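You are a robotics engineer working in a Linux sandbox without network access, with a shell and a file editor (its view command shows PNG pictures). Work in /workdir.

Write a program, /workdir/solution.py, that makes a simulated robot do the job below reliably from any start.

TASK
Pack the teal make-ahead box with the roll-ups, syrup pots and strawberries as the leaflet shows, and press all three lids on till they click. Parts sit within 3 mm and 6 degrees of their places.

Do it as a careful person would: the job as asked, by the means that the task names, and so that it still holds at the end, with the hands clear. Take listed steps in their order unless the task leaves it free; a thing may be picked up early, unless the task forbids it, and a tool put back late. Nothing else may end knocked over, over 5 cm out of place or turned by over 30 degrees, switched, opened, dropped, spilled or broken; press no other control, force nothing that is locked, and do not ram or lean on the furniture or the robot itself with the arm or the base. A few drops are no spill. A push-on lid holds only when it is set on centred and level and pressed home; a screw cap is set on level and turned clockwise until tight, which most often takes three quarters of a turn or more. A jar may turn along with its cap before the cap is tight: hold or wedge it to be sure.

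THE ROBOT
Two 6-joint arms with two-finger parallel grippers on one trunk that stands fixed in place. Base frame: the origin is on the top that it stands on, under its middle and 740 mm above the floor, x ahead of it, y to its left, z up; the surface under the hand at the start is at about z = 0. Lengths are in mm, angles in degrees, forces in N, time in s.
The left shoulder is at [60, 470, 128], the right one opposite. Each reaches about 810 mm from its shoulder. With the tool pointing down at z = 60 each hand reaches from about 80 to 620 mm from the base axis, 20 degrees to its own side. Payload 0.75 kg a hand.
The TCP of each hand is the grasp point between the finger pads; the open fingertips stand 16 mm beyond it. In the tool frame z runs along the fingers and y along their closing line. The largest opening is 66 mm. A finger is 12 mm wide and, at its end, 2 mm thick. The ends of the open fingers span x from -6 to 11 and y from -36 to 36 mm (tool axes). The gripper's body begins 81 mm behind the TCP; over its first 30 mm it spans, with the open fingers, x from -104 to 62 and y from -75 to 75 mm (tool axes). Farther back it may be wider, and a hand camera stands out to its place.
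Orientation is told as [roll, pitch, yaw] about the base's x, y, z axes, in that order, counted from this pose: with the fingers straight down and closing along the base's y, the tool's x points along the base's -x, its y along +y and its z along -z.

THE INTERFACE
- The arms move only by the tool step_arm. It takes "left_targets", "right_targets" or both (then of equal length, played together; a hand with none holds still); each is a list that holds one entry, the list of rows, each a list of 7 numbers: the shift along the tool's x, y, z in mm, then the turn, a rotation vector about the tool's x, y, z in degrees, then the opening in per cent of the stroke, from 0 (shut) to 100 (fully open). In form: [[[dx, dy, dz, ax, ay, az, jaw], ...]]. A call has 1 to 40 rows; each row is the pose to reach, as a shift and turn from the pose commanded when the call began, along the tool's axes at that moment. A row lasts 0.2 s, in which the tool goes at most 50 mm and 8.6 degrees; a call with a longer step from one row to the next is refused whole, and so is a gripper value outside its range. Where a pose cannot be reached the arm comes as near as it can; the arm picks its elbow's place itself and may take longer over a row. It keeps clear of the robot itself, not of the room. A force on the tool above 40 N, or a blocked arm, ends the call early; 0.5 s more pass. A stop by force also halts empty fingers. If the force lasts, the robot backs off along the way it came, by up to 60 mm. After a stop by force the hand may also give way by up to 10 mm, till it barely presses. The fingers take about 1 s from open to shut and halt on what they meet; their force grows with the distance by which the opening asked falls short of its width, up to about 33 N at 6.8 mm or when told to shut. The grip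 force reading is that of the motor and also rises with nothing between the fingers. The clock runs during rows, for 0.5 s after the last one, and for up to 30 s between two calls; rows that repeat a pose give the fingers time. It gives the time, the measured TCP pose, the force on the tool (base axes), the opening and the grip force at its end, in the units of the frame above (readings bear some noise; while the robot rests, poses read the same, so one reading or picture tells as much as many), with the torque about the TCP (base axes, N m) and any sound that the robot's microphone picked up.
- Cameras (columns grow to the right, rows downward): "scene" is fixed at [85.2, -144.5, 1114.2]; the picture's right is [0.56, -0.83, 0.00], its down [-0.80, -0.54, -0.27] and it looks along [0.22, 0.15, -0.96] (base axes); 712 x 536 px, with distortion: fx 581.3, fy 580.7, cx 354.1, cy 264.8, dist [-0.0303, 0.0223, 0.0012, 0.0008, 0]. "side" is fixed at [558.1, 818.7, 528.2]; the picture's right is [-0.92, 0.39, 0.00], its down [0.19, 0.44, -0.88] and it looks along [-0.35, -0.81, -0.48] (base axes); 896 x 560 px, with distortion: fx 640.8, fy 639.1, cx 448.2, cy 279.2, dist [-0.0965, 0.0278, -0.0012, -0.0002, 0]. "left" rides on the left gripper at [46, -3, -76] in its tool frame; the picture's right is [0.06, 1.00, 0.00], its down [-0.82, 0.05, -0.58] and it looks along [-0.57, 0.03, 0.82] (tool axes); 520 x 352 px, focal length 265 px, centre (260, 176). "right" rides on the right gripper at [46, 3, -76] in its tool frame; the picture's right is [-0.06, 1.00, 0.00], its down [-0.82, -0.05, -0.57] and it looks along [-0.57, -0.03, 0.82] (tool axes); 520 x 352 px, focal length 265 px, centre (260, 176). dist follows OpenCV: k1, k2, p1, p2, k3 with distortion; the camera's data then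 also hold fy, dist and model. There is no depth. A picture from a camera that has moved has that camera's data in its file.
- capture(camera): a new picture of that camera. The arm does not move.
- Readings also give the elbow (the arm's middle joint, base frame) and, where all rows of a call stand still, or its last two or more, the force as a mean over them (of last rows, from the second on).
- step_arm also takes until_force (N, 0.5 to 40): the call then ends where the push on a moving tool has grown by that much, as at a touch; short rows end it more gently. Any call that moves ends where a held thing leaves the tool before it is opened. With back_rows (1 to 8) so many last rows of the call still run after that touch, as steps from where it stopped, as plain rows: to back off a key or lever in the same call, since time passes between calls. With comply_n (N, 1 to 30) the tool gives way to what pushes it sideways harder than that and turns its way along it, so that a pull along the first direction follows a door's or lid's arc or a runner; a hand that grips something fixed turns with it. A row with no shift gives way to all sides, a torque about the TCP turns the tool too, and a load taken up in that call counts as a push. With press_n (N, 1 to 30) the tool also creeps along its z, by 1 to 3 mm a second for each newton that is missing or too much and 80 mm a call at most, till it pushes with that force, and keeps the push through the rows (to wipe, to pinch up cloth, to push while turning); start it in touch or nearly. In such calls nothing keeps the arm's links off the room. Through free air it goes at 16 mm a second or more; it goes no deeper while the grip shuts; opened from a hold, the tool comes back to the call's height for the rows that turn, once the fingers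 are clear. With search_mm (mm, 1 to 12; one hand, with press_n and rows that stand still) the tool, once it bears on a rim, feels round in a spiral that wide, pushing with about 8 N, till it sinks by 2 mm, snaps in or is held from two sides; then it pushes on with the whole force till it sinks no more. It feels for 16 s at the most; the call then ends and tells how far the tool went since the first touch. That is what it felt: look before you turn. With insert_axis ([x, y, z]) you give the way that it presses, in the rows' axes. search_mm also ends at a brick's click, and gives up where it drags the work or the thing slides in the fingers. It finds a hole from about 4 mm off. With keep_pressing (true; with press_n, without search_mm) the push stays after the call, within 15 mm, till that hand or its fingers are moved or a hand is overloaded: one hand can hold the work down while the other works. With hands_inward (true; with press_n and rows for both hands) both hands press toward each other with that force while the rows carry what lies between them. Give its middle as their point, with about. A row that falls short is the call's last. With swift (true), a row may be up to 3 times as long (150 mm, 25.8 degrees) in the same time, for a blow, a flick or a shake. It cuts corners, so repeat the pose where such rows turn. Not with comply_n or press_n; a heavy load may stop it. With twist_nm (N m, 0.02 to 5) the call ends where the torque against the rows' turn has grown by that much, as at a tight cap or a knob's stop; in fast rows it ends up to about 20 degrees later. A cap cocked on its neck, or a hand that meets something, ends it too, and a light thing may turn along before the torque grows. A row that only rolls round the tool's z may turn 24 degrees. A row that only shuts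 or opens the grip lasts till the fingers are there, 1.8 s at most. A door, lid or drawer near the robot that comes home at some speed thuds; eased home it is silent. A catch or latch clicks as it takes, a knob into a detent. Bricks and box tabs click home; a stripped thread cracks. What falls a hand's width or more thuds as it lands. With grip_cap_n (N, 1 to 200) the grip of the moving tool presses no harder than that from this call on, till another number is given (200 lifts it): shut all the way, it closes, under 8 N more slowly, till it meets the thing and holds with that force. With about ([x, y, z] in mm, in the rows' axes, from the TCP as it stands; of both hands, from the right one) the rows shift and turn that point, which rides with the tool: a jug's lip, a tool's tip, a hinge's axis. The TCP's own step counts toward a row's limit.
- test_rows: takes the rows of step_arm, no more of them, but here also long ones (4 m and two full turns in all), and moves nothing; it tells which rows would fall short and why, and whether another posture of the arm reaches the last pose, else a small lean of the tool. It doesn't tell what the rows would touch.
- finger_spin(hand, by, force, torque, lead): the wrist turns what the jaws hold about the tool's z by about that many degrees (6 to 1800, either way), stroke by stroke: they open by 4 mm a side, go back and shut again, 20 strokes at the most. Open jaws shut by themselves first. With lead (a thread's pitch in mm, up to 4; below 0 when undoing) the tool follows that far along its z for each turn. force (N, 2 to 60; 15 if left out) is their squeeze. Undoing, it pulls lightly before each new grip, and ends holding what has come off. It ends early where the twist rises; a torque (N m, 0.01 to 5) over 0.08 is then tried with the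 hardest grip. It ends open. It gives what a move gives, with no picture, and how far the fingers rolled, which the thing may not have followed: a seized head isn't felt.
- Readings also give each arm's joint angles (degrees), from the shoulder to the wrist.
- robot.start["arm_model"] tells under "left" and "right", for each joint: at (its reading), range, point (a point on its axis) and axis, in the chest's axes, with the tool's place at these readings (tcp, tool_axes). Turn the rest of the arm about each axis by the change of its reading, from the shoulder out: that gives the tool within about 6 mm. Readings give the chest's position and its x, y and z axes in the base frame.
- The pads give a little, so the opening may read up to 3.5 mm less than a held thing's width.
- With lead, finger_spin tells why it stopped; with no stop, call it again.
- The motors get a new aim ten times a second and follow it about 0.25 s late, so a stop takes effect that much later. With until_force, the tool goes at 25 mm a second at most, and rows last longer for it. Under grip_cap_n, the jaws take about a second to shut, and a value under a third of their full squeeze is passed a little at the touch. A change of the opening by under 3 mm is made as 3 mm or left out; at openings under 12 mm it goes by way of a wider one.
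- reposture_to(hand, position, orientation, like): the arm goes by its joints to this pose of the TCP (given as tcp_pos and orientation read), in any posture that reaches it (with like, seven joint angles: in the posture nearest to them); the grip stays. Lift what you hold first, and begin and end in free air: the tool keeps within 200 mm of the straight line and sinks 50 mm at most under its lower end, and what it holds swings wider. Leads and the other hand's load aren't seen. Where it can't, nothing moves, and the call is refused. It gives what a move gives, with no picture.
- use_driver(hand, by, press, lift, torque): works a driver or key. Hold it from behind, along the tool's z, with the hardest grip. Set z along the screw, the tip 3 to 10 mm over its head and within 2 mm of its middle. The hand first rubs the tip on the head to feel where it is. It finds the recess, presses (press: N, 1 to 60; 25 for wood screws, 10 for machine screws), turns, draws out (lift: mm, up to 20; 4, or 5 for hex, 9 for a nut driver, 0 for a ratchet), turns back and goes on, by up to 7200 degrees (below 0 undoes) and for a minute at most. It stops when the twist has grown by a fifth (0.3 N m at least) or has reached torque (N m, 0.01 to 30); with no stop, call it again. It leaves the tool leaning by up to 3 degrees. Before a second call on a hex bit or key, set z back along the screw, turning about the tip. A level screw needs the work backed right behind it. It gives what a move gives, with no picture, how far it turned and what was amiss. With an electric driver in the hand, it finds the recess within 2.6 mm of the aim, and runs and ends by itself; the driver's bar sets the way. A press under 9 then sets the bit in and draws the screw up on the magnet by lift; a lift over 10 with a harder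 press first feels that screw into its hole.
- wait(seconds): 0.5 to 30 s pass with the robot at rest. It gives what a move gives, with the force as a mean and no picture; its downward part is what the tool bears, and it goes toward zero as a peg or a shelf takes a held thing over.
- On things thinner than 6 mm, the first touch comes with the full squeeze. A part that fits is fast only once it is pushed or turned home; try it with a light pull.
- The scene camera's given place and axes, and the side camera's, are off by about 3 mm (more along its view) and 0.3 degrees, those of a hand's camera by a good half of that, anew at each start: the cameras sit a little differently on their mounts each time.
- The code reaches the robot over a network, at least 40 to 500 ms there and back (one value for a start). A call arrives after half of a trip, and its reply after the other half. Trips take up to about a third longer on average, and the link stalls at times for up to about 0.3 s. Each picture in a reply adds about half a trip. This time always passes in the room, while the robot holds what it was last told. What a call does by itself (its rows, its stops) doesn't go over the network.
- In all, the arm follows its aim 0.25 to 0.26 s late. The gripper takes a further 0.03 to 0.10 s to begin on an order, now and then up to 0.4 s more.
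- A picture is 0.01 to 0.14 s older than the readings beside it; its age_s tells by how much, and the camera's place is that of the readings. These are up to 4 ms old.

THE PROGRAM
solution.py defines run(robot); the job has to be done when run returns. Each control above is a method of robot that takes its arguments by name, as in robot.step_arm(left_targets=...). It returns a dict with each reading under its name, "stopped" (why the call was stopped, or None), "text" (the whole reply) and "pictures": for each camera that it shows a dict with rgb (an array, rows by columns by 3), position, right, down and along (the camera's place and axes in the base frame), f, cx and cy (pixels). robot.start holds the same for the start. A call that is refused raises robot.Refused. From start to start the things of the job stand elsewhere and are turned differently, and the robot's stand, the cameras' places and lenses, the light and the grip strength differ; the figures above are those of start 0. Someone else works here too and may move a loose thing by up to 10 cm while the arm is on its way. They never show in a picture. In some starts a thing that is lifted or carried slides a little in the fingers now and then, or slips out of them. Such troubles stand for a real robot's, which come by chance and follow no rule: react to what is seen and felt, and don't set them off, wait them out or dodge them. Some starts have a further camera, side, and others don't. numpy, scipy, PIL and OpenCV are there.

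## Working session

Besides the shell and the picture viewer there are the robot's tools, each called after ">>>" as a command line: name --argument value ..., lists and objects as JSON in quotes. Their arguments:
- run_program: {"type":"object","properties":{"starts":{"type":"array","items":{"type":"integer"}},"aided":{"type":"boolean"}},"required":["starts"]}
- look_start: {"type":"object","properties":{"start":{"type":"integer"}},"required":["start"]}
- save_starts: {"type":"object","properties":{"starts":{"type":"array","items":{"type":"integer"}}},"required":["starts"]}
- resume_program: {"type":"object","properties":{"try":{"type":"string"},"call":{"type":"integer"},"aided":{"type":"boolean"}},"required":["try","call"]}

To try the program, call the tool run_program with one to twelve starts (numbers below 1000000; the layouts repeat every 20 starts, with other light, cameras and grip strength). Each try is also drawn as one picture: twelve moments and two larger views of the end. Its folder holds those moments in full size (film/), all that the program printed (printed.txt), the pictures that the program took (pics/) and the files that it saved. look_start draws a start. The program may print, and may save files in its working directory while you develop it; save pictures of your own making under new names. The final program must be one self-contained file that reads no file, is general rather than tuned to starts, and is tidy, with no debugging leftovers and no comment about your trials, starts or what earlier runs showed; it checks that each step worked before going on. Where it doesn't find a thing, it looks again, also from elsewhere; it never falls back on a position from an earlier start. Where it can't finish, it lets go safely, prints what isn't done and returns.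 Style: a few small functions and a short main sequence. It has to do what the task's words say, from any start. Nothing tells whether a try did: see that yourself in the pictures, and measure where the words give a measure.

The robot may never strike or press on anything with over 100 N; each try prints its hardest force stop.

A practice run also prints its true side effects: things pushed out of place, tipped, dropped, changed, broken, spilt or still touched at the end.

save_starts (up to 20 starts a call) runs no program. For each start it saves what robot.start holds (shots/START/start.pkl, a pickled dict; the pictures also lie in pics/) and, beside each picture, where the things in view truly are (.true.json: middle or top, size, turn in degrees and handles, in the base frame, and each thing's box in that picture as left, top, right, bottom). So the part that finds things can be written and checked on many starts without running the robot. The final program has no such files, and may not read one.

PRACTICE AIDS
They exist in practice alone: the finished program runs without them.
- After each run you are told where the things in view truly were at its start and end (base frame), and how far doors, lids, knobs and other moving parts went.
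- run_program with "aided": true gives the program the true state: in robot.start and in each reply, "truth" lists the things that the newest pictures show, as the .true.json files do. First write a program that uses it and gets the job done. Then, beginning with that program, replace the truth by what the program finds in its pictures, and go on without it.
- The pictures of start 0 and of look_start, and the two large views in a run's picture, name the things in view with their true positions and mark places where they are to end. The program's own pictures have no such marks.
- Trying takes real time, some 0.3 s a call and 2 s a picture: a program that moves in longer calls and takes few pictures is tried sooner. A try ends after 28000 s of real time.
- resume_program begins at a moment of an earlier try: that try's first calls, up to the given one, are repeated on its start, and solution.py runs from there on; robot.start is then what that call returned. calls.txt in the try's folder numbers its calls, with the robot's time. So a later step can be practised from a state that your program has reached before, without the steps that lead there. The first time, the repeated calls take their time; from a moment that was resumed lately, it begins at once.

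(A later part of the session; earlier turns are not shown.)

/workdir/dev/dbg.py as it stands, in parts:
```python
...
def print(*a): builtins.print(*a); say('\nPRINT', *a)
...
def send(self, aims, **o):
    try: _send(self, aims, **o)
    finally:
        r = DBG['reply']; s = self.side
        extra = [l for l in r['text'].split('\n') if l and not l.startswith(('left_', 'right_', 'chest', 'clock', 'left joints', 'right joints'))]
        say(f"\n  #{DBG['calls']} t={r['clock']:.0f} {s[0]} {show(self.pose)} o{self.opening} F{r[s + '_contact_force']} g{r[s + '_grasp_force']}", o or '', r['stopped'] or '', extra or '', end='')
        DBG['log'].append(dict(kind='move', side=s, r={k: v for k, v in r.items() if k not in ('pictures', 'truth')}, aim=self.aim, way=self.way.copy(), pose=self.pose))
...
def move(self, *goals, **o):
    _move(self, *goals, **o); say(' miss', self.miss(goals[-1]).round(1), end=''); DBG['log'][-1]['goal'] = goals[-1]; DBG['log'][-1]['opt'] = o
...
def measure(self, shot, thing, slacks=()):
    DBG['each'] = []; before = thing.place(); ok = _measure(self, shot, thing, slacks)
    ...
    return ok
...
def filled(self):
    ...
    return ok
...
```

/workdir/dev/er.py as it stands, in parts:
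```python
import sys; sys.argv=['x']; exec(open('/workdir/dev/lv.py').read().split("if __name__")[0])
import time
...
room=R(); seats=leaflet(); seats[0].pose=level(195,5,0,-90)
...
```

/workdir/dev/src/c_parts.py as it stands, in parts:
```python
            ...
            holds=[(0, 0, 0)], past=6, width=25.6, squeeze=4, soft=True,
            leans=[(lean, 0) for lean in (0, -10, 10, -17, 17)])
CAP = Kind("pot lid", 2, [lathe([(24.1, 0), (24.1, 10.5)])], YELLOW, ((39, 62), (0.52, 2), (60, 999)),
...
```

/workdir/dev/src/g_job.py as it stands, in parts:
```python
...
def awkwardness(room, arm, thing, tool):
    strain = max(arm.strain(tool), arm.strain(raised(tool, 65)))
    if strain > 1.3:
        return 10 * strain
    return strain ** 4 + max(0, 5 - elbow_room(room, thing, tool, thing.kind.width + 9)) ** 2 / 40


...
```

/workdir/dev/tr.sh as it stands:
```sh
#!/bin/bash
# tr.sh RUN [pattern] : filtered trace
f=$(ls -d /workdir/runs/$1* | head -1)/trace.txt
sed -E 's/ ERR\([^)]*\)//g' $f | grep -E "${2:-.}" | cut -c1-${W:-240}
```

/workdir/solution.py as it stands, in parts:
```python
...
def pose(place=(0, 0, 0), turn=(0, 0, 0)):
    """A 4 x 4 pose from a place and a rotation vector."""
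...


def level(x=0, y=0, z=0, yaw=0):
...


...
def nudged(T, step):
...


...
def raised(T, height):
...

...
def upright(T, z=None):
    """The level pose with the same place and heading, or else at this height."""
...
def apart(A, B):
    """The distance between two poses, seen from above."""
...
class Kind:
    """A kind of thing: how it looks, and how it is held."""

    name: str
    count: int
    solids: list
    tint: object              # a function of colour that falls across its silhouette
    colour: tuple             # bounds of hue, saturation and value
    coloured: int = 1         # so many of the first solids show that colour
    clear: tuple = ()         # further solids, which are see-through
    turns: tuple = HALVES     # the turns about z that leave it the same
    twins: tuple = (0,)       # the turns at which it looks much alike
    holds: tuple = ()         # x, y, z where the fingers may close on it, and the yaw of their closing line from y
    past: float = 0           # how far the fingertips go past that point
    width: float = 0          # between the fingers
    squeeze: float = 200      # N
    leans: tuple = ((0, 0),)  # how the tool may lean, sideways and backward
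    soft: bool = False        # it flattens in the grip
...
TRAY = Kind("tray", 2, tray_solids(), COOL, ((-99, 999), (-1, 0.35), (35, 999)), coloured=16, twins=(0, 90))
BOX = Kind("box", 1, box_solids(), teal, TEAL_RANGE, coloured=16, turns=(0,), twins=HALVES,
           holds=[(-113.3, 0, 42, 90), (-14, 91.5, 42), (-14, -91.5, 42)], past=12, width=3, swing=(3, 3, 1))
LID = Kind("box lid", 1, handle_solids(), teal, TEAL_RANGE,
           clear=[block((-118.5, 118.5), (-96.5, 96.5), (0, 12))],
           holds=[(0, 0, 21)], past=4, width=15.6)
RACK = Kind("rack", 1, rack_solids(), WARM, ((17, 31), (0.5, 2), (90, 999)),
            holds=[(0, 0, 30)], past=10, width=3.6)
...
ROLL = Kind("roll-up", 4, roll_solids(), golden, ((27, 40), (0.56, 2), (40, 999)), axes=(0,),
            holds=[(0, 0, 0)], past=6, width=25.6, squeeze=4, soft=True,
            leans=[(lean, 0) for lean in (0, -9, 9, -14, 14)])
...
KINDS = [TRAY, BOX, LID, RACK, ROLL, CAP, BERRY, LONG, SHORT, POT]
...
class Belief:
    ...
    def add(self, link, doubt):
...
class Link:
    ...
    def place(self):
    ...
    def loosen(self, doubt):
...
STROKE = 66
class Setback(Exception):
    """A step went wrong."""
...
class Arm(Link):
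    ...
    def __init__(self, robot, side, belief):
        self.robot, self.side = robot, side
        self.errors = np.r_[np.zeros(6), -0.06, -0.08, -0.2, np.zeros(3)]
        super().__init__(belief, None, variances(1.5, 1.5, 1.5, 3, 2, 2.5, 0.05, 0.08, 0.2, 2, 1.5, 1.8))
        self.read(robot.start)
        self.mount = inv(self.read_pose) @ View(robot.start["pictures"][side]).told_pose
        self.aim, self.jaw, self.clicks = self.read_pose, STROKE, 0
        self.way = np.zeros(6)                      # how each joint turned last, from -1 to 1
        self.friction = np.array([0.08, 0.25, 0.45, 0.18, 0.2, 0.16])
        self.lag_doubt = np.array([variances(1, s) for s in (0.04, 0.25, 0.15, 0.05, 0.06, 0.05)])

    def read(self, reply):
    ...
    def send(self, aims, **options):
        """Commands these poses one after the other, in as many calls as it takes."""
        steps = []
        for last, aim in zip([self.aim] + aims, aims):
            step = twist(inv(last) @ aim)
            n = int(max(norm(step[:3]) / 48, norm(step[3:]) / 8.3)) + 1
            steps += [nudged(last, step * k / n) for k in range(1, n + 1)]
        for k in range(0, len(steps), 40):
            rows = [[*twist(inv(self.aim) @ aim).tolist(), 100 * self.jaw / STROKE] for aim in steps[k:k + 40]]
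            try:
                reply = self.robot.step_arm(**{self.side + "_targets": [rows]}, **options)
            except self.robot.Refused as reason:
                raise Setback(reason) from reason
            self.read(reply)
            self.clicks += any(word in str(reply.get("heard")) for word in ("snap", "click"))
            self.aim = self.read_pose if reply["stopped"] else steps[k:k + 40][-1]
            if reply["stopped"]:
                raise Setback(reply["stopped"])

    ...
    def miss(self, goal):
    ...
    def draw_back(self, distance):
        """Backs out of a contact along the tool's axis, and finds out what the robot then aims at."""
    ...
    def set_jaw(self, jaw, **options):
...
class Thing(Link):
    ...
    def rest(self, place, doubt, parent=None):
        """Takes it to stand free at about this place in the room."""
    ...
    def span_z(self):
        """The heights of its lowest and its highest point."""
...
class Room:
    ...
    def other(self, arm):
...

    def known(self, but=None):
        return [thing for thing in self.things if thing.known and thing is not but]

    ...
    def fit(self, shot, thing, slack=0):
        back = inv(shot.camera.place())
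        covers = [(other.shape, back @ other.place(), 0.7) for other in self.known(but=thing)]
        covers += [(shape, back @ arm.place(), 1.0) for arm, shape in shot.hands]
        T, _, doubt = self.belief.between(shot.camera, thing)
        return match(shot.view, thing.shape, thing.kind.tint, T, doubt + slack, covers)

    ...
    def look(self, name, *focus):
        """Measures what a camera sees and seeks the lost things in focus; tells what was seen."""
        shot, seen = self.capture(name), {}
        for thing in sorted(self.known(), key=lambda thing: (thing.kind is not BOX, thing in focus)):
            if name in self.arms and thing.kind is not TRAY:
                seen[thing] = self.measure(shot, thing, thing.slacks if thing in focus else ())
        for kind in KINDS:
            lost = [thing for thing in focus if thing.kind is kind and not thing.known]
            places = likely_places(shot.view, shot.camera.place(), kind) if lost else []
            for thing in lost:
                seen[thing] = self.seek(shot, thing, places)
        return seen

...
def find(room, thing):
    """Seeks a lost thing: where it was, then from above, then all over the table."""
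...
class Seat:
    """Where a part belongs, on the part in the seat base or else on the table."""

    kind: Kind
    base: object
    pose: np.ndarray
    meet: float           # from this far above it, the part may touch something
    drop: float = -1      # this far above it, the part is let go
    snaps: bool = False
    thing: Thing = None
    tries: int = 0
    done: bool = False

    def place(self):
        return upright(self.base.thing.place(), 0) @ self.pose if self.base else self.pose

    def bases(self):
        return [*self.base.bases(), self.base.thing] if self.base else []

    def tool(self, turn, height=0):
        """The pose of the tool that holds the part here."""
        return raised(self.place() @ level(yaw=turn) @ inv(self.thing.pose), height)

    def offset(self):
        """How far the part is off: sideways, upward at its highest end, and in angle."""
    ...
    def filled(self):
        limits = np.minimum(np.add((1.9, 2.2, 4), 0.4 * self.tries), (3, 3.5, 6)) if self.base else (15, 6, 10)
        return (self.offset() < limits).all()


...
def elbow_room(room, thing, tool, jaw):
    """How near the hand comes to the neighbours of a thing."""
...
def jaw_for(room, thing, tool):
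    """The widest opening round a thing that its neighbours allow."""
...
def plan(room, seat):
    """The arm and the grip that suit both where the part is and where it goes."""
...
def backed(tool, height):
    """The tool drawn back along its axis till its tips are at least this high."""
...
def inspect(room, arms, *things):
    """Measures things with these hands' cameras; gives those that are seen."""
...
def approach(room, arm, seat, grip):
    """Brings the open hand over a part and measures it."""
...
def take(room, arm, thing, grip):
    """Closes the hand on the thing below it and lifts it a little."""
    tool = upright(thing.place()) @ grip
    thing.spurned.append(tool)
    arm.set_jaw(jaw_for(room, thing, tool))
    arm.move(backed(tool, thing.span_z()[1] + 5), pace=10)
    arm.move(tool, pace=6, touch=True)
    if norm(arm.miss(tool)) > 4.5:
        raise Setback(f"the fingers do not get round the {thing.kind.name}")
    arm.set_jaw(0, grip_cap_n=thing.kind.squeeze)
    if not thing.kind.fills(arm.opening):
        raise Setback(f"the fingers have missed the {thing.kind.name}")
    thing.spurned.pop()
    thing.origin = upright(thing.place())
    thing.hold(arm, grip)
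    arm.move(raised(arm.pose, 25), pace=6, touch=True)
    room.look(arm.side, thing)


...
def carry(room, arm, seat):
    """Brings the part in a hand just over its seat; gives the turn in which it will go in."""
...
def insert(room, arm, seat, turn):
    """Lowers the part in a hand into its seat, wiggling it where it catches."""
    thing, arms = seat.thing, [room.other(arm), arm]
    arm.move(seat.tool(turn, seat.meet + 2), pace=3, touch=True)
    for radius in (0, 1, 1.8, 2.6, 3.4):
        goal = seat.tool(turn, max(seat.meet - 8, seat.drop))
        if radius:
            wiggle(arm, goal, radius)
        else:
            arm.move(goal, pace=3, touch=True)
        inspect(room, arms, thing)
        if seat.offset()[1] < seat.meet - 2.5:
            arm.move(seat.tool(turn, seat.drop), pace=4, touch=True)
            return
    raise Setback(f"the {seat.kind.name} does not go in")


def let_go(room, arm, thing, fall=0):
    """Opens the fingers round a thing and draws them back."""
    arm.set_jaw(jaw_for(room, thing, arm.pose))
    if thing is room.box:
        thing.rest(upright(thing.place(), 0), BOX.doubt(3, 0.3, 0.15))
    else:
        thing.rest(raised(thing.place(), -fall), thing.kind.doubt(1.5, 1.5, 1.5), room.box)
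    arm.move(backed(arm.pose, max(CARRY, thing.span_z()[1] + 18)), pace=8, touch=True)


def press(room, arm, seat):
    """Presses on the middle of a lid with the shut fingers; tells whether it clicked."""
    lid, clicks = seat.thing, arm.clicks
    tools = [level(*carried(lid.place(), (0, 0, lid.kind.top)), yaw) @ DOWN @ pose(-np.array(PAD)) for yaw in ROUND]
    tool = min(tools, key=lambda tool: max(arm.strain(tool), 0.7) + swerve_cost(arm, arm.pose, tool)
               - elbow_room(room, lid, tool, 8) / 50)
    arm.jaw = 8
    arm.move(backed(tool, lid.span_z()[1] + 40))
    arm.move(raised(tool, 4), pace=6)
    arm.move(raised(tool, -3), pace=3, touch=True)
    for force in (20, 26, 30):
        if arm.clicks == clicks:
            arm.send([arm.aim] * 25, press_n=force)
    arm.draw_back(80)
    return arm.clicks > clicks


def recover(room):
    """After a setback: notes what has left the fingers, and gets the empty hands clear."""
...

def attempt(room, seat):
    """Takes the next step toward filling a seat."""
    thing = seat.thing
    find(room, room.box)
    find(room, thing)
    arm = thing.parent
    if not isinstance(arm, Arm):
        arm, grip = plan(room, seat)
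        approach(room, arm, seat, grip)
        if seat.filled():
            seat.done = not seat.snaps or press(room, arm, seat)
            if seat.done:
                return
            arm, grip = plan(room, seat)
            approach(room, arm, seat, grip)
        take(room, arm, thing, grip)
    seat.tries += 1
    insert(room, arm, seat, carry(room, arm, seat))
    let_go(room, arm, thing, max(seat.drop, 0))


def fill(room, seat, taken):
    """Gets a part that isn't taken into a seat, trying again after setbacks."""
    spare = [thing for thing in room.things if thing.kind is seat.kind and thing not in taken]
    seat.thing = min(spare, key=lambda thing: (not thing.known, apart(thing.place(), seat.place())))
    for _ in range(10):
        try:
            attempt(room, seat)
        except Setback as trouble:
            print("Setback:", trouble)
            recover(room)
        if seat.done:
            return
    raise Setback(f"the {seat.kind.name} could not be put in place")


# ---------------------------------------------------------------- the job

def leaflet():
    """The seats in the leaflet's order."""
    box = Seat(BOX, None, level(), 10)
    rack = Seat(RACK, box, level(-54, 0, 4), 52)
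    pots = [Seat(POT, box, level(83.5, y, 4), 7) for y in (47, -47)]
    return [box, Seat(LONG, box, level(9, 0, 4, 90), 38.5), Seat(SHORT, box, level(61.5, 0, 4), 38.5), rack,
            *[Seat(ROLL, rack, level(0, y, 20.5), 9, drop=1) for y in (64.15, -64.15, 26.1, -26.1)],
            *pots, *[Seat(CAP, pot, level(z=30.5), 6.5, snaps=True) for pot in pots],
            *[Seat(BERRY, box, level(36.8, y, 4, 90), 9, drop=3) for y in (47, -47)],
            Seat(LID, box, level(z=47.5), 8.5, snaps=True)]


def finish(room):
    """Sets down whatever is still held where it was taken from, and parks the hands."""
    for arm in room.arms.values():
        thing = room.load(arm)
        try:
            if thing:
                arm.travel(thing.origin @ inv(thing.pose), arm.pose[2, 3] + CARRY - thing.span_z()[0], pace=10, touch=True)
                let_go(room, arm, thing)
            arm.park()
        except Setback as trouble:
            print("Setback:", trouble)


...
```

```bash
cd /workdir; python3 - <<'E'
import sys; sys.path.insert(0,'/workdir/dev'); from ed import *
sub('c','(0, -10, 10, -17, 17)','(0, -11, 11, -17, 17)')
sub('c','holds=[(0, 0, 0)], past=6, width=25.6','holds=[(0, 0, 0)], past=5, width=25.6')
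sub('g','(16, 12, 9, 6])'.replace('(','['),'[16, 12, 9, 6, 4])')
sub('g','''    return strain ** 4 + max(0, 5 - elbow_room(room, thing, tool, thing.kind.width + 9)) ** 2 / 40
''','''    gaps = np.array([elbow_room(room, thing, tool, thing.kind.width + more) for more in (-2, 7)])
    return strain ** 4 + (np.maximum(5 - gaps, 0) ** 2).sum() / 60
''')
sub('g','''    snaps: bool = False
''','''    play: float = 3       # how far it may lie off sideways
    snaps: bool = False
''')
sub('g','''        limits = np.minimum(np.add((1.9, 2.2, 4), 0.4 * self.tries), (3, 3.5, 6)) if self.base else (15, 6, 10)
        return (self.offset() < limits).all()
''','''        return (self.offset() < np.add((self.play, 3.5, 4.5), np.multiply((0.2, 0, 0.3), self.tries))).all()
''')
sub('g','''    box = Seat(BOX, None, level(), 10)
    rack = Seat(RACK, box, level(-54, 0, 4), 52)''','''    box = Seat(BOX, None, level(), 10, play=15)
    rack = Seat(RACK, box, level(-54, 0, 4), 52, play=1.6)''')
sub('g','9, drop=3) for y','9, drop=3, play=2) for y')
# inserting
sub('g','''        goal = seat.tool(turn, max(seat.meet - 8, seat.drop))''','''        goal = seat.tool(turn, max(seat.meet - 5.5, seat.drop))''')
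sub('g','''            arm.move(goal, pace=3, touch=True)
        inspect(room, arms, thing)
''','''            arm.move(goal, pace=3, touch=True)
        seat.jostle()
        inspect(room, arms, *seat.bases(), thing)
''')
sub('g','''    def tool(self, turn, height=0):''','''    def jostle(self):
        """Allows for what it stands on having been nudged."""
        for base in self.bases():
            base.loosen(base.kind.doubt(0.8, 0, 0))

    def tool(self, turn, height=0):''')
sub('g','''def let_go(room, arm, thing, fall=0):
    """Opens the fingers round a thing and draws them back."""
    arm.set_jaw(jaw_for(room, thing, arm.pose))
    if thing is room.box:
        thing.rest(upright(thing.place(), 0), BOX.doubt(3, 0.3, 0.15))
    else:
        thing.rest(raised(thing.place(), -fall), thing.kind.doubt(1.5, 1.5, 1.5), room.box)
''','''def let_go(room, arm, thing, z, base=None):
    """Opens the fingers round a thing, which settles at about the height z, and draws them back."""
    arm.set_jaw(jaw_for(room, thing, arm.pose))
    doubt = BOX.doubt(3, 0.3, 0.15) if thing is room.box else thing.kind.doubt(1.2, 0.8, 0.8)
    thing.rest(upright(thing.place(), z), doubt, base)
''')
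sub('g','''    lid, clicks = seat.thing, arm.clicks
''','''    lid = seat.thing
''')
sub('g','''tells whether it clicked."""''','''harder and harder till it clicks."""'''.replace('harder and','harder and'))
sub('g','shut fingers; harder','shut fingers, harder')
sub('g','''        if arm.clicks == clicks:
            arm.send([arm.aim] * 25, press_n=force)
    arm.draw_back(80)
    return arm.clicks > clicks
''','''        if not arm.clicked:
            arm.send([arm.aim] * 25, press_n=force)
    arm.draw_back(80)
    seat.jostle()
''')
sub('e','self.aim, self.jaw, self.clicks = self.read_pose, STROKE, 0','self.aim, self.jaw, self.clicked = self.read_pose, STROKE, False')
sub('e','self.clicks += any','self.clicked |= any')
cut('g','def attempt','# ---------------------------------------------------------------- the job','''def attempt(room, seat):
    """Takes the next step toward filling a seat."""
    thing = seat.thing
    find(room, room.box)
    find(room, thing)
    arm = thing.parent
    if not isinstance(arm, Arm):
        arm, grip = plan(room, seat)
        approach(room, arm, seat, grip)
        if seat.filled():
            if seat.snaps and not room.clicked():
                press(room, arm, seat)
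            seat.done = not seat.snaps or room.clicked()
            if seat.done:
                return
            arm, grip = plan(room, seat)
            approach(room, arm, seat, grip)
        take(room, arm, thing, grip)
    seat.tries += 1
    insert(room, arm, seat, carry(room, arm, seat))
    let_go(room, arm, thing, seat.pose[2, 3], seat.base and seat.base.thing)
    seat.jostle()


def fill(room, seat, taken):
    """Gets a part that isn't taken into a seat, trying again after setbacks."""
    spare = [thing for thing in room.things if thing.kind is seat.kind and thing not in taken]
    seat.thing = min(spare, key=lambda thing: (not thing.known, apart(thing.place(), seat.place())))
    for arm in room.arms.values():
        arm.clicked = False
    for _ in range(10):
        try:
            attempt(room, seat)
        except Setback as trouble:
            print("Setback:", trouble)
            recover(room)
        if seat.done:
            return
    raise Setback(f"the {seat.kind.name} could not be put in place")


''')
sub('f','''    def known(self, but=None):''','''    def clicked(self):
        return any(arm.clicked for arm in self.arms.values())

    def known(self, but=None):''')
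sub('g','let_go(room, arm, thing)\n','let_go(room, arm, thing, thing.origin[2, 3])\n')
sub('g','''    arm.move(backed(tool, thing.span_z()[1] + 5), pace=10)
    arm.move(tool, pace=6, touch=True)
    if norm(arm.miss(tool)) > 4.5:
        raise Setback(f"the fingers do not get round the {thing.kind.name}")
''','''    arm.move(backed(tool, thing.span_z()[1] + 5), pace=8, until_force=15)
    arm.move(tool, pace=5, touch=True, until_force=15)
    if norm(arm.miss(tool)) > 4.5:
        raise Setback(f"the fingers do not get round the {thing.kind.name}")
''')
sub('f','''        for thing in sorted(self.known(), key=lambda thing: (thing.kind is not BOX, thing in focus)):
            if name in self.arms and thing.kind is not TRAY:
                seen[thing] = self.measure(shot, thing, thing.slacks if thing in focus else ())
''','''        for thing in [*focus[:-1], *(thing for thing in self.things if thing not in focus), *focus[-1:]]:
            if name in self.arms and thing.known and thing.kind is not TRAY:
                slacks = thing.slacks[:None if thing is focus[-1] else 1] if thing in focus else ()
                seen[thing] = self.measure(shot, thing, slacks)
''')
E
cat dev/src/*.py dev/dbg.py > solution.py; python3 dev/er.py | sed 's/np.float64//g' | grep -E "roll-up . 0. +(26|64)" | cut -c1-120; sed -i "s/, 'chest', 'clock'/, 'chest', 'clock', 'stops so far'/" dev/dbg.py; cat dev/src/*.py dev/dbg.py > solution.py; python3 dev/replay.py 017 100 | tail -5
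```

```text
roll-up [ 0.   64.15] (0, (0, 0)) 0 [(-3.7), (-7.8), (-8.1), (-8.0), (-6.9)]
roll-up [ 0.   64.15] (0, (-11, 0)) 0 [(-9.0), (-4.5), (-3.0), (-1.5), (-1.4)]
roll-up [ 0.   64.15] (0, (11, 0)) 0 [(4.1), (-0.0), (-1.4), (-2.8), (-4.6)]
roll-up [ 0.   64.15] (0, (-17, 0)) 0 [(-4.7), (-1.5), (-1.5), (-1.5), (-1.5)]
roll-up [ 0.   64.15] (0, (17, 0)) 0 [(4.9), (3.6), (2.6), (1.2), (-0.6)]
roll-up [ 0.  26.1] (0, (0, 0)) 0 [(-0.7), (-4.9), (-6.1), (-4.6), (-6.2)]
roll-up [ 0.  26.1] (0, (-11, 0)) 0 [(4.8), (0.7), (-0.7), (-2.1), (-3.9)]
roll-up [ 0.  26.1] (0, (11, 0)) 0 [(-6.9), (-6.1), (-4.6), (-3.1), (-1.6)]
roll-up [ 0.  26.1] (0, (-17, 0)) 0 [(2.5), (-1.7), (-3.1), (-4.4), (-6.1)]
roll-up [ 0.  26.1] (0, (17, 0)) 0 [(-7.4), (-2.9), (-1.5), (-1.6), (-1.6)]
```

```bash
cd /workdir; python3 - <<'E'
import sys; sys.path.insert(0,'/workdir/dev'); from ed import *
cut('f','        for thing in [*focus[:-1]','        for kind in KINDS:','''        order = sorted(self.known(), key=lambda thing: (thing.kind is not BOX, thing in focus[-1:], thing not in focus))
        for thing in order:
            if name in self.arms and thing.kind is not TRAY:
                slacks = thing.slacks if thing in focus[-1:] else thing.slacks[:thing in focus]
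                seen[thing] = self.measure(shot, thing, slacks)
''')
E
cat dev/src/*.py dev/dbg.py > solution.py; python3 dev/replay.py 017 100 | tail -5; tail -3 w/trace.txt | cut -c1-200
```

```text
LOOK 37 #99 right 0.6s: box <1.00/0.94/1 1.00/0.94/0> ERR(8.7 1.7 0.0|-0.1); short divider <0.64/0.68/1 0.85/0.85/6> d[ 1.4 -0.9 -1.9 -1.1 -2.3  0.2] ERR(9.7 3.2 -1.6|0.0)
  #100 t=161 r (194.1 -53.6 102.3 | -90.3 tilt 2.1) o2.9 F[-1.0, -3.1, -0.9] g28.1    miss [-0.3  0.   1.6]
  #101 t=161 r (194.1 -53.6 102.3 | -90.3 tilt 2.1) o2.9 F[-1.0, -3.1, -0.9] g28.1   
```

>>> run_program --starts '[40]' --aided true

```text
start 40: the program ran to its end; ended at 862 s after 544 calls; force stops 0; side effects: none; picture: runs/018_start40/film.png
truly, at the start (base frame, mm): make-ahead box middle [344.0, -11.0, 28.0], turned -83.0 degrees; long divider middle [283.0, -260.0, 27.0], turned -90.0 degrees; short divider middle [243.0, -225.0, 27.0], turned -90.0 degrees; roll-up rack middle [395.0, 359.0, 24.0], turned 87.0 degrees; french toast roll-up middle [484.0, 225.0, 22.0], turned -90.0 degrees; french toast roll-up middle [428.0, 225.0, 22.0], turned -90.0 degrees; french toast roll-up middle [372.0, 225.0, 22.0], turned -90.0 degrees; french toast roll-up middle [316.0, 225.0, 22.0], turned -90.0 degrees; syrup pot middle [260.0, 410.0, 21.0], turned -90.0 degrees; garnish strawberry middle [253.0, 260.0, 21.0], turned -90.0 degrees; syrup pot middle [260.0, 335.0, 21.0], turned -90.0 degrees; garnish strawberry middle [253.0, 185.0, 21.0], turned -90.0 degrees; syrup pot lid middle [132.0, -285.0, 5.0], turned 85.0 degrees; syrup pot lid middle [264.0, -447.0, 9.0], turned -79.0 degrees; make-ahead box lid middle [415.0, -315.0, 18.0], turned -90.0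 degrees; roll-up tray middle [365.0, 295.0, 9.0], turned -90.0 degrees
truly, at the end (base frame, mm): make-ahead box middle [188.0, 4.0, 28.0], turned -90.0 degrees; long divider middle [187.0, -4.0, 27.0], turned 0.0 degrees; short divider middle [188.0, -56.0, 27.0], turned -90.0 degrees; roll-up rack middle [187.0, 58.0, 24.0], turned 90.0 degrees; french toast roll-up middle [213.0, 58.0, 21.0], turned -90.0 degrees; french toast roll-up middle [160.0, 59.0, 21.0], turned -90.0 degrees; french toast roll-up middle [252.0, 59.0, 21.0], turned -90.0 degrees; french toast roll-up middle [123.0, 58.0, 21.0], turned -89.0 degrees; syrup pot middle [141.0, -78.0, 21.0], turned -148.0 degrees; garnish strawberry middle [141.0, -33.0, 20.0], turned 2.0 degrees; syrup pot middle [235.0, -79.0, 21.0], turned -31.0 degrees; garnish strawberry middle [234.0, -32.0, 20.0], turned 2.0 degrees; syrup pot lid middle [235.0, -79.0, 36.0], turned 114.0 degrees; syrup pot lid middle [141.0, -78.0, 35.0], turned -64.0 degrees; make-ahead box lid middle [188.0, 4.0, 62.0], turned -90.0 degrees; box lid tray middle [365.0, -315.0, 8.0], turned -90.0 degrees
The box is packed and its three lids have clicked.
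```

```bash
cd /workdir; dev/tr.sh 018 "CHECK.*tries [1-9]|PRINT|heard|-- (press|recover)" | cut -c1-200;  W=260 dev/tr.sh 018 | awk '/-- fill box lid/{n++} n==1' | sed -E 's/; (strawberry|long divider|short divider|rack|roll-up|pot lid)( NO <[^>]*>)?//g'| head -60
```

```text
CHECK box True offset [ 1.12 -0.05  0.26] tries 1 rel [ 0.9  0.7 -0.2 -0.1 -0.1  0.3]
CHECK long divider True offset [0.53 0.28 0.04] tries 1 rel [  -0.5    0.2    0.3   -0.    -0.1 -180. ] TRUE in box (8.0 -1.0 4.0 | 90.0 tilt 0.0) 0
CHECK short divider True offset [0.71 0.25 0.36] tries 1 rel [  -0.4    0.6    0.2   -0.1    0.5 -179.6] TRUE in box (60.0 0.0 4.0 | 0.0 tilt 0.0) 0
CHECK rack False offset [1.97 0.96 0.22] tries 1 rel [  0.    2.    0.7  -0.1  -0.3 179.8] TRUE in box (-54.0 1.0 4.0 | 180.0 tilt 0.0) 0
CHECK rack True offset [0.89 0.88 0.31] tries 2 rel [ -0.9  -0.    0.8  -0.   -0.1 179.7] TRUE in box (-54.0 -1.0 4.0 | 180.0 tilt 0.0) 0
CHECK roll-up True offset [0.35 0.32 0.2 ] tries 1 rel [-0.2  0.3  0.3  0.   0.1  0.2] TRUE in box (-55.0 -65.0 21.0 | 0.0 tilt 0.0) 13
CHECK roll-up True offset [1.08 0.17 0.16] tries 1 rel [ 0.4  1.   0.2 -0.  -0.  -0.2] TRUE in box (-55.0 62.0 21.0 | 0.0 tilt 0.0) 13
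CHECK roll-up True offset [0.91 0.29 0.07] tries 1 rel [ 0.5  0.7  0.2 -0.  -0.1 -0. ] TRUE in box (-55.0 -27.0 21.0 | 0.0 tilt 0.0) 13
CHECK roll-up True offset [1.32 0.31 0.27] tries 1 rel [-1.   0.9  0.2 -0.   0.2  0.2] TRUE in box (-54.0 25.0 21.0 | 0.0 tilt 0.0) 13
CHECK syrup pot True offset [0.63 0.91 0.22] tries 1 rel [ -0.1   0.6   0.8   0.3   0.1 149.7] TRUE in box (83.0 48.0 4.5 | 59.0 tilt 0.0) 0
CHECK syrup pot True offset [0.59 0.87 0.57] tries 1 rel [-0.4  0.4  0.6  0.2  0.5 29.9] TRUE in box (82.0 -46.0 4.5 | -60.0 tilt 0.0) 0
  #388 t=601 r (242.0 -76.2 44.0 | -75.6 tilt 12.6) o57.4 F[-1.3, -1.1, 0.3] g0.0   ['heard: snap']
CHECK pot lid True offset [0.57 0.97 0.05] tries 1 rel [ -0.4  -0.4   0.9   0.   -0.1 -30.2] TRUE in box (83.0 48.0 30.8 | -156.0 tilt 0.0) 0
CHECK pot lid True offset [1.12 0.77 0.23] tries 1 rel [ 1.  -0.4  0.7  0.2  0.1 74.4] TRUE in box (82.0 -45.0 30.8 | 25.0 tilt 0.0) 0
-- press pot lid right
  #441 t=690 r (150.3 -74.5 56.5 | -90.0 tilt 0.9) o8.1 F[-1.1, -5.3, 20.8] g0.0 {'press_n': 20}  ['heard: snap']
CHECK strawberry True offset [1.3  1.01 0.2 ] tries 1 rel [-1.1 -0.6  0.9 -0.  -0.2  0.1] TRUE in box (36.0 47.0 4.3 | 92.0 tilt 0.0) 0
CHECK strawberry True offset [0.87 0.75 0.3 ] tries 1 rel [ 0.1 -0.9  0.7 -0.  -0.1  0.3] TRUE in box (37.0 -46.0 4.3 | 92.0 tilt 0.0) 0
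CHECK box lid True offset [2.76 1.08 1.88] tries 1 rel [  1.   -2.6   0.2   1.8   2.3 179.8] TRUE in box (0.0 1.0 49.5 | 0.0 tilt 0.0) 0
-- press box lid right
  #541 t=851 r (194.3 6.6 91.1 | -90.0 tilt 0.8) o8.4 F[-2.6, -7.0, 21.6] g0.0 {'press_n': 20}  ['heard: snap']
PRINT The box is packed and its three lids have clicked.
-- fill box lid
-- approach box lid right
  #507 t=798 l (267.8 200.0 210.1 | 70.1 tilt 32.3) o65.8 F[-3.2, 0.7, -1.1] g0.0    miss [-1.5  1.1 -0.5]
  #508 t=802 r (423.0 -345.8 130.9 | -90.0 tilt 0.5) o66.1 F[-3.0, -1.0, -0.6] g0.1    miss [-0.8  0.9 -1.5]
LOOK 195 #509 right 0.2s: box; box lid <0.97/0.97/6 0.97/0.97/0 0.98/0.98/0>
  #510 t=804 r (424.5 -311.5 83.5 | -90.2 tilt 0.1) o66.1 F[1.5, -1.3, 2.1] g0.1    miss [ 0.9  0.2 -0.5]
LOOK 196 #511 right 0.1s: box; box lid <1.00/1.00/0 1.00/1.00/0 1.00/1.00/0>
CHECK box lid False offset [392.17 -42.9    0.23] tries 0 rel [319.5 227.4 -42.9   0.   -0.1 179.8]
-- take box lid right
  #512 t=807 r (423.7 -312.1 80.5 | -90.2 tilt 0.1) o33.1 F[0.8, 0.7, 0.7] g0.1   
  #513 t=809 r (423.9 -311.9 52.8 | -90.2 tilt 0.3) o33.1 F[0.5, -0.7, 0.8] g0.0 {'until_force': 15}   miss [ 0.4 -0.1  0.2]
  #514 t=811 r (423.0 -311.7 36.9 | -90.2 tilt 0.3) o33.1 F[-0.4, -1.0, 0.9] g0.0 {'until_force': 15}   miss [-0.5  0.1 -0.7]
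  #515 t=812 r (423.4 -311.5 36.6 | -90.2 tilt 0.1) o15.4 F[1.7, 1.0, 7.5] g27.5 {'grip_cap_n': 200}  
  #516 t=814 r (423.0 -311.2 59.6 | -90.2 tilt 0.6) o15.4 F[0.2, 0.5, -4.1] g28.1    miss [-0.4  0.3 -2. ]
LOOK 197 #517 right 0.1s: box lid <1.00/1.00/1 1.00/1.00/0>
-- carry box lid right
  #518 t=817 r (422.0 -311.4 99.8 | -90.3 tilt 0.5) o15.4 F[-0.4, -0.2, -2.5] g28.1    miss [-0.6 -0.8 -1.7]
  #519 t=823 r (196.4 8.0 98.5 | -89.9 tilt 0.2) o15.4 F[-0.6, -4.5, -1.4] g27.8    miss [ 0.4 -0.4 -1.6]
LOOK 198 #520 left 0.5s: box <0.67/0.68/2 0.69/0.68/0> NO <0.50/0.5
LOOK 199 #521 right 0.3s: box <0.60/0.48/1 0.60/0.48/1> NO <0
  #522 t=825 r (196.5 7.9 98.6 | -90.2 tilt 0.2) o15.4 F[1.8, 3.3, -1.0] g27.6    miss [ 0.4 -0.2 -1.7]
  #523 t=826 r (196.6 8.7 93.5 | -90.0 tilt 0.7) o15.4 F[1.4, 3.8, -0.6] g28.3    miss [0.6 0.6 1.2]
LOOK 200 #524 left 0.5s: box NO <0.54/0.50/1 0.58/0.52/1> NO <0.49/
LOOK 201 #525 right 0.3s: box <0.56/0.46/1 0.56/0.46/1> NO <0
-- insert box lid right
  #526 t=829 r (197.4 6.9 89.9 | -89.9 tilt 0.5) o15.4 F[1.2, 4.4, -2.1] g27.9    miss [ 1.3 -1.  -0.5]
  #527 t=830 r (196.3 7.6 83.2 | -90.1 tilt 0.2) o15.4 F[0.2, 0.4, 1.1] g28.1    miss [ 0.2 -0.4  0.3]
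LOOK 202 #528 left 0.5s: box <0.59/0.57/5 0.60/0.59/2> d[-0.   1.2  0.   0.  -0.   0.1] NO <0.26/0
LOOK 203 #529 right 0.4s: box NO <0.51/0.39/5 0.57/0.43/4> NO
  #530 t=833 r (196.2 7.4 81.3 | -90.0 tilt 1.4) o15.4 F[1.5, 4.5, 1.2] g28.3    miss [-1.2 -0.   2.4]
-- let_go box lid box right
  #531 t=834 r (196.2 7.4 81.5 | -90.1 tilt 1.4) o31.3 F[0.4, 2.2, 0.2] g0.1   
  #532 t=836 r (196.3 7.0 110.3 | -90.0 tilt 1.3) o31.3 F[-0.3, 0.9, -2.8] g0.0    miss [0.2 0.3 1.7]
-- approach box lid right
  #533 t=837 r (195.9 -27.1 178.3 | -90.0 tilt 0.5) o66.1 F[0.5, 1.7, -1.5] g0.1    miss [-0.3  0.1  2.8]
LOOK 204 #534 right 0.5s: box NO <0.27/0.32/3 0.42/0.33/3> NO <0.16/0.16/0
  #535 t=840 r (195.7 7.8 108.4 | -90.0 tilt 0.3) o66.1 F[0.1, -3.9, -0.2] g0.0    miss [-0.  -0.4 -0.2]
LOOK 205 #536 right 0.4s: box NO <0.40/0.37/0 0.55/0.47/2> NO
LOOK 206 #537 left 0.5s: box <0.59/0.59/8 0.63/0.63/4> NO <0.54/0.6
CHECK box lid True offset [2.76 1.08 1.88] tries 1 rel [  1.   -2.6   0.2   1.8   2.3 179.8] TRUE in box (0.0 1.0 49.5 | 0.0 tilt 0.0) 0
-- press box lid right
  #538 t=842 r (194.5 6.3 132.7 | -90.0 tilt 0.0) o8.7 F[-1.1, -0.1, -0.5] g0.1    miss [-0.5 -0.1  1.2]
  #539 t=844 r (194.6 6.4 93.9 | -89.9 tilt 0.1) o8.7 F[-0.7, 0.8, 1.4] g0.0    miss [-0.4  0.1 -0.7]
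  #540 t=846 r (194.6 6.7 91.6 | -89.9 tilt 0.3) o8.4 F[-0.9, -1.4, 14.5] g0.1    miss [-0.4  0.4  4. ]
  #541 t=851 r (194.3 6.6 91.1 | -90.0 tilt 0.8) o8.4 F[-2.6, -7.0, 21.6] g0.0 {'press_n': 20}  ['heard: snap']
  #542 t=853 r (194.5 6.6 141.1 | -90.0 tilt 1.8) o8.7 F[0.1, -1.4, -1.5] g0.2   
  #543 t=858 l (251.5 490.4 248.2 | 130.1 tilt 0.5) o65.8 F[-1.7, 0.1, -2.0] g0.0    miss [ 1.5  0.4 -1.8]
  #544 t=862 r (250.9 -490.5 252.3 | -129.9 tilt 0.9) o8.7 F[-1.3, 0.9, -2.0] g0.1    miss [ 0.9 -0.5  2.3]
PRINT The box is packed and its three lids have clicked.
```

View /workdir/runs/018_start40/film.png

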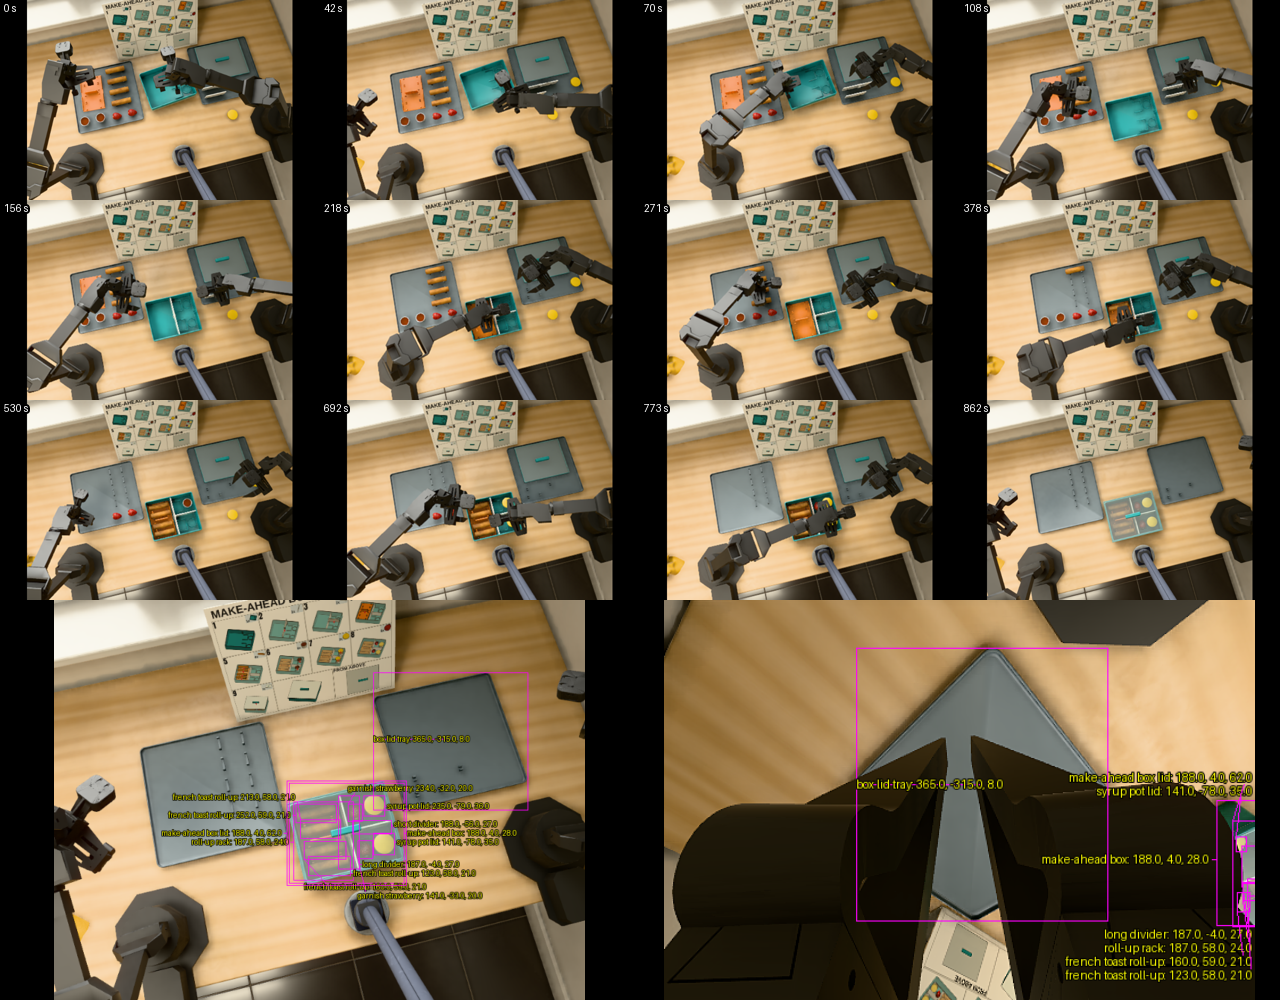

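```bash
cd /workdir; python3 dev/lv.py 018 196,198,199,202,204,206 2 1.4;  W=1000 dev/tr.sh 018 "LOOK (19[5-9]|20[0-9]) " | grep -oE "LOOK [0-9]+ |box lid[^;]*" | paste - -
```

```text
LOOK 195 	box lid <0.97/0.97/6 0.97/0.97/0 0.98/0.98/0>
LOOK 196 	box lid <1.00/1.00/0 1.00/1.00/0 1.00/1.00/0>
LOOK 197 	box lid <1.00/1.00/1 1.00/1.00/0>
LOOK 198 	box lid <0.77/0.77/1 0.82/0.82/1>
LOOK 199 	box lid <0.92/0.92/3 0.97/0.97/0>
LOOK 200 	box lid <0.80/0.80/0 0.83/0.83/0>
LOOK 201 	box lid <0.94/0.94/2 0.97/0.97/0>
LOOK 202 	box lid <0.85/0.85/1 0.93/0.93/0> d[ 1.3  0.1  0.9  0.  -1.4  0.1]
LOOK 203 	box lid <0.97/0.97/3 0.97/0.97/0> d[-1.2  0.  -0.8 -0.   2.2  0. ]
LOOK 204 	box lid <0.98/0.98/1 0.98/0.98/0 0.99/0.99/0>
LOOK 205 	box lid <1.00/1.00/1 1.00/1.00/0 0.99/0.99/0>
LOOK 206 	box lid <0.88/0.88/2 0.94/0.94/0 0.96/0.96/0> d[-1.4  2.  -0.1  1.5 -1.3 -0.6]
```

View /workdir/w/s.png

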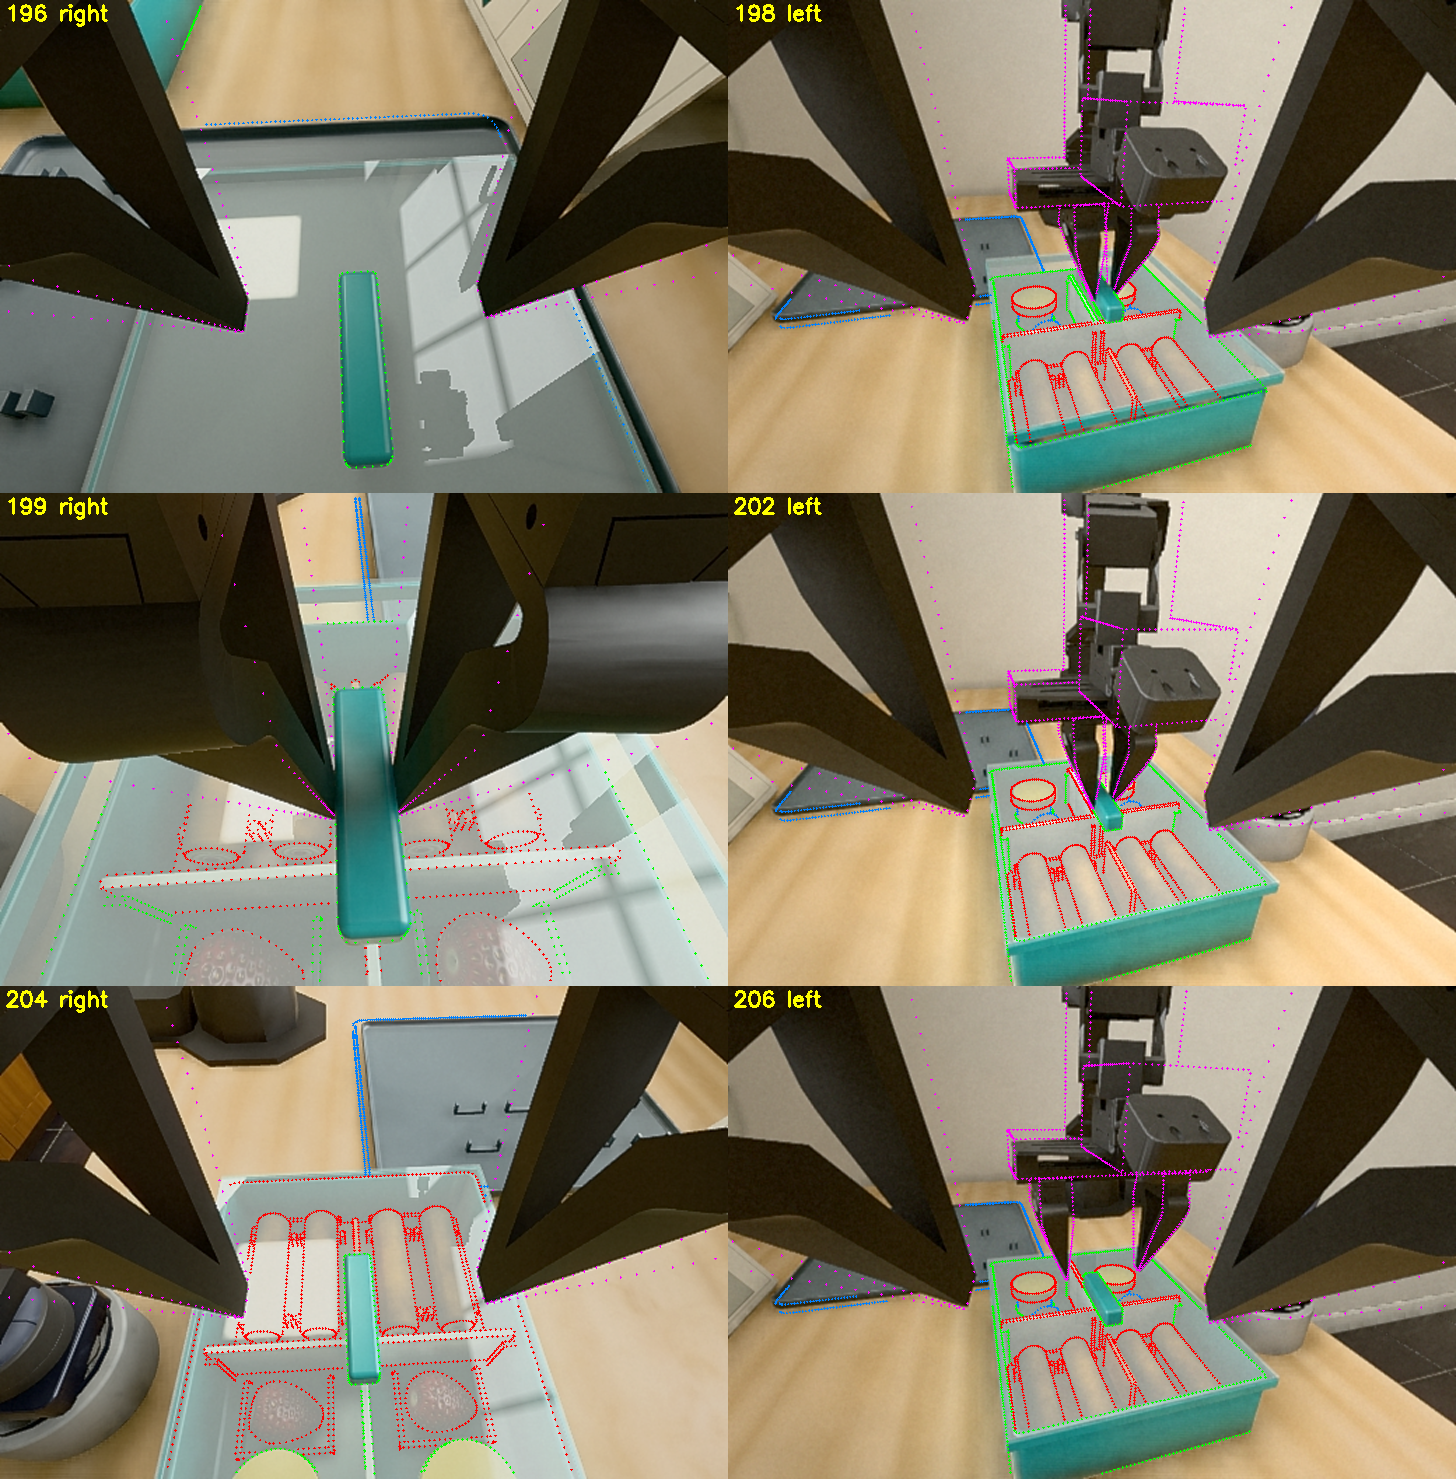

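```bash
cd /workdir; python3 - <<'E'
import sys; sys.path.insert(0,'/workdir/dev'); from ed import *
sub('f','''        covers = [(other.shape, back @ other.place(), 0.7) for other in self.known(but=thing)]''','''        covers = [(other.kind.body, back @ other.place(), 0.7) for other in self.known(but=thing)]''')
sub('g','Seat(LID, box, level(z=47.5), 8.5, snaps=True)','Seat(LID, box, level(z=49), 7, play=6, snaps=True)')
sub('g','level(z=30.5), 6.5, snaps=True)','level(z=30.8), 6.2, snaps=True)')
sub('g','level(-54, 0, 4), 52, play=1.6)','level(-54, 0, 4.3), 51.7, play=1.8)')
sub('g','level(83.5, y, 4), 7)','level(83.5, y, 4.4), 6.6)')
sub('c','''    clear: tuple = ()         # further solids, which are see-through''','''    clear: tuple = ()         # further solids, which are milky and show no sure outline''')
E
cat dev/src/*.py dev/dbg.py > solution.py; python3 dev/replay.py 018 | tail -5; sed -E 's/ ERR\([^)]*\)//g' w/trace.txt | grep LOOK | tail -9 | cut -c1-250
cat > dev/sum.py <<'E'
"""sum.py RUNPREFIX: short account of each try"""
import sys, glob, re
for d in sorted(glob.glob(f'/workdir/runs/{sys.argv[1]}*')):
    try: L=open(d+'/trace.txt').read().split('\n')
    except Exception: continue
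    print('==',d.split('/')[-1], [l for l in L if l.startswith('  #')][-1].split()[:2]); seat=''; call=''; step=''
    for l in L:
        if l.startswith('-- fill'): seat=l[8:]
        elif l.startswith('-- '): step=l[3:].split()[0]
        if l.startswith('  #'): call=l.split()[0]
        if l.startswith('PRINT') and 'is packed' not in l: print('  ',call,seat,'/',step,':',l[6:130])
        if l.startswith('CHECK') and 'False' in l and 'tries 0' not in l: print('  ',call,l[6:170])
        if 'heard' in l and 'snap' not in l: print('  ',call,seat,l[l.index('heard'):][:60])
        m=re.search(r'F\[([^]]*)\]',l)
        if m and 'press_n' not in l and step!='press':
            F=[float(x) for x in m.group(1).split(',')]
            if sum(f*f for f in F)**.5>14: print('  ',call,seat,'/',step,'F',F)
E
```

```text
Setback: the right hand falls short
Stopped: the roll-up could not be put in place
Setback: the left hand falls short
Setback: the right hand falls short
Not done: roll-up, roll-up, roll-up, roll-up, syrup pot, syrup pot, pot lid, pot lid, strawberry, strawberry, box lid
LOOK 48 #129 right 1.0s: box <0.98/0.89/1 0.98/0.89/0>; roll-up; roll-up; roll-up; strawberry; long divider; short divider; syrup pot NO <0.41/0.40/0>; syrup pot NO <0.17/0.27/0>; rack <0.90/0.80/3 0.91/0.80/1>
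LOOK 49 #130 left 0.3s: box HIDDEN <->; rack <0.66/0.75/0 0.68/0.76/0>
LOOK 50 #133 right 1.1s: box <0.93/0.86/0 0.93/0.86/0>; roll-up; roll-up; roll-up; strawberry; strawberry; long divider; short divider; syrup pot NO <0.42/0.45/0>; syrup pot NO <0.16/0.26/0>; rack <0.88/0.78/2 0.88/0.78/1>
LOOK 51 #134 left 0.5s: box <1.00/0.94/1 1.00/0.99/0>; short divider; rack <0.90/0.90/1 0.89/0.89/0>
LOOK 52 #137 right 1.1s: box <0.83/0.82/0 0.83/0.82/0>; roll-up; roll-up; roll-up; strawberry; strawberry; long divider; short divider; syrup pot NO <0.43/0.47/0>; syrup pot NO <0.14/0.26/0>; rack <0.87/0.79/0 0.88/0.79/0>
LOOK 53 #138 left 0.4s: box <1.00/0.97/2 0.93/0.93/0>; rack <0.66/0.74/1 0.64/0.73/0>
LOOK 54 #143 left 1.0s: box <0.90/0.80/6 0.90/0.79/4>; pot lid; long divider; short divider; rack <0.94/0.83/3 0.94/0.83/1 0.94/0.83/0> d[ 0.8 -1.6  0.4 -0.2 -0.1 -0.3]
LOOK 55 #145 left 0.8s: box <0.95/0.83/2 0.95/0.87/2>; pot lid; long divider; short divider; rack <0.99/0.94/0 0.99/0.94/0 0.99/0.94/0>
LOOK 56 #146 right 1.0s: box <0.97/0.90/1 0.98/0.90/0>; roll-up; roll-up; roll-up; strawberry; strawberry; long divider; short divider; syrup pot NO <0.37/0.41/0>; syrup pot NO <0.13/0.24/0>; rack <0.86/0.77/1 0.87/0.78/0 0.87/0.79/0>
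```

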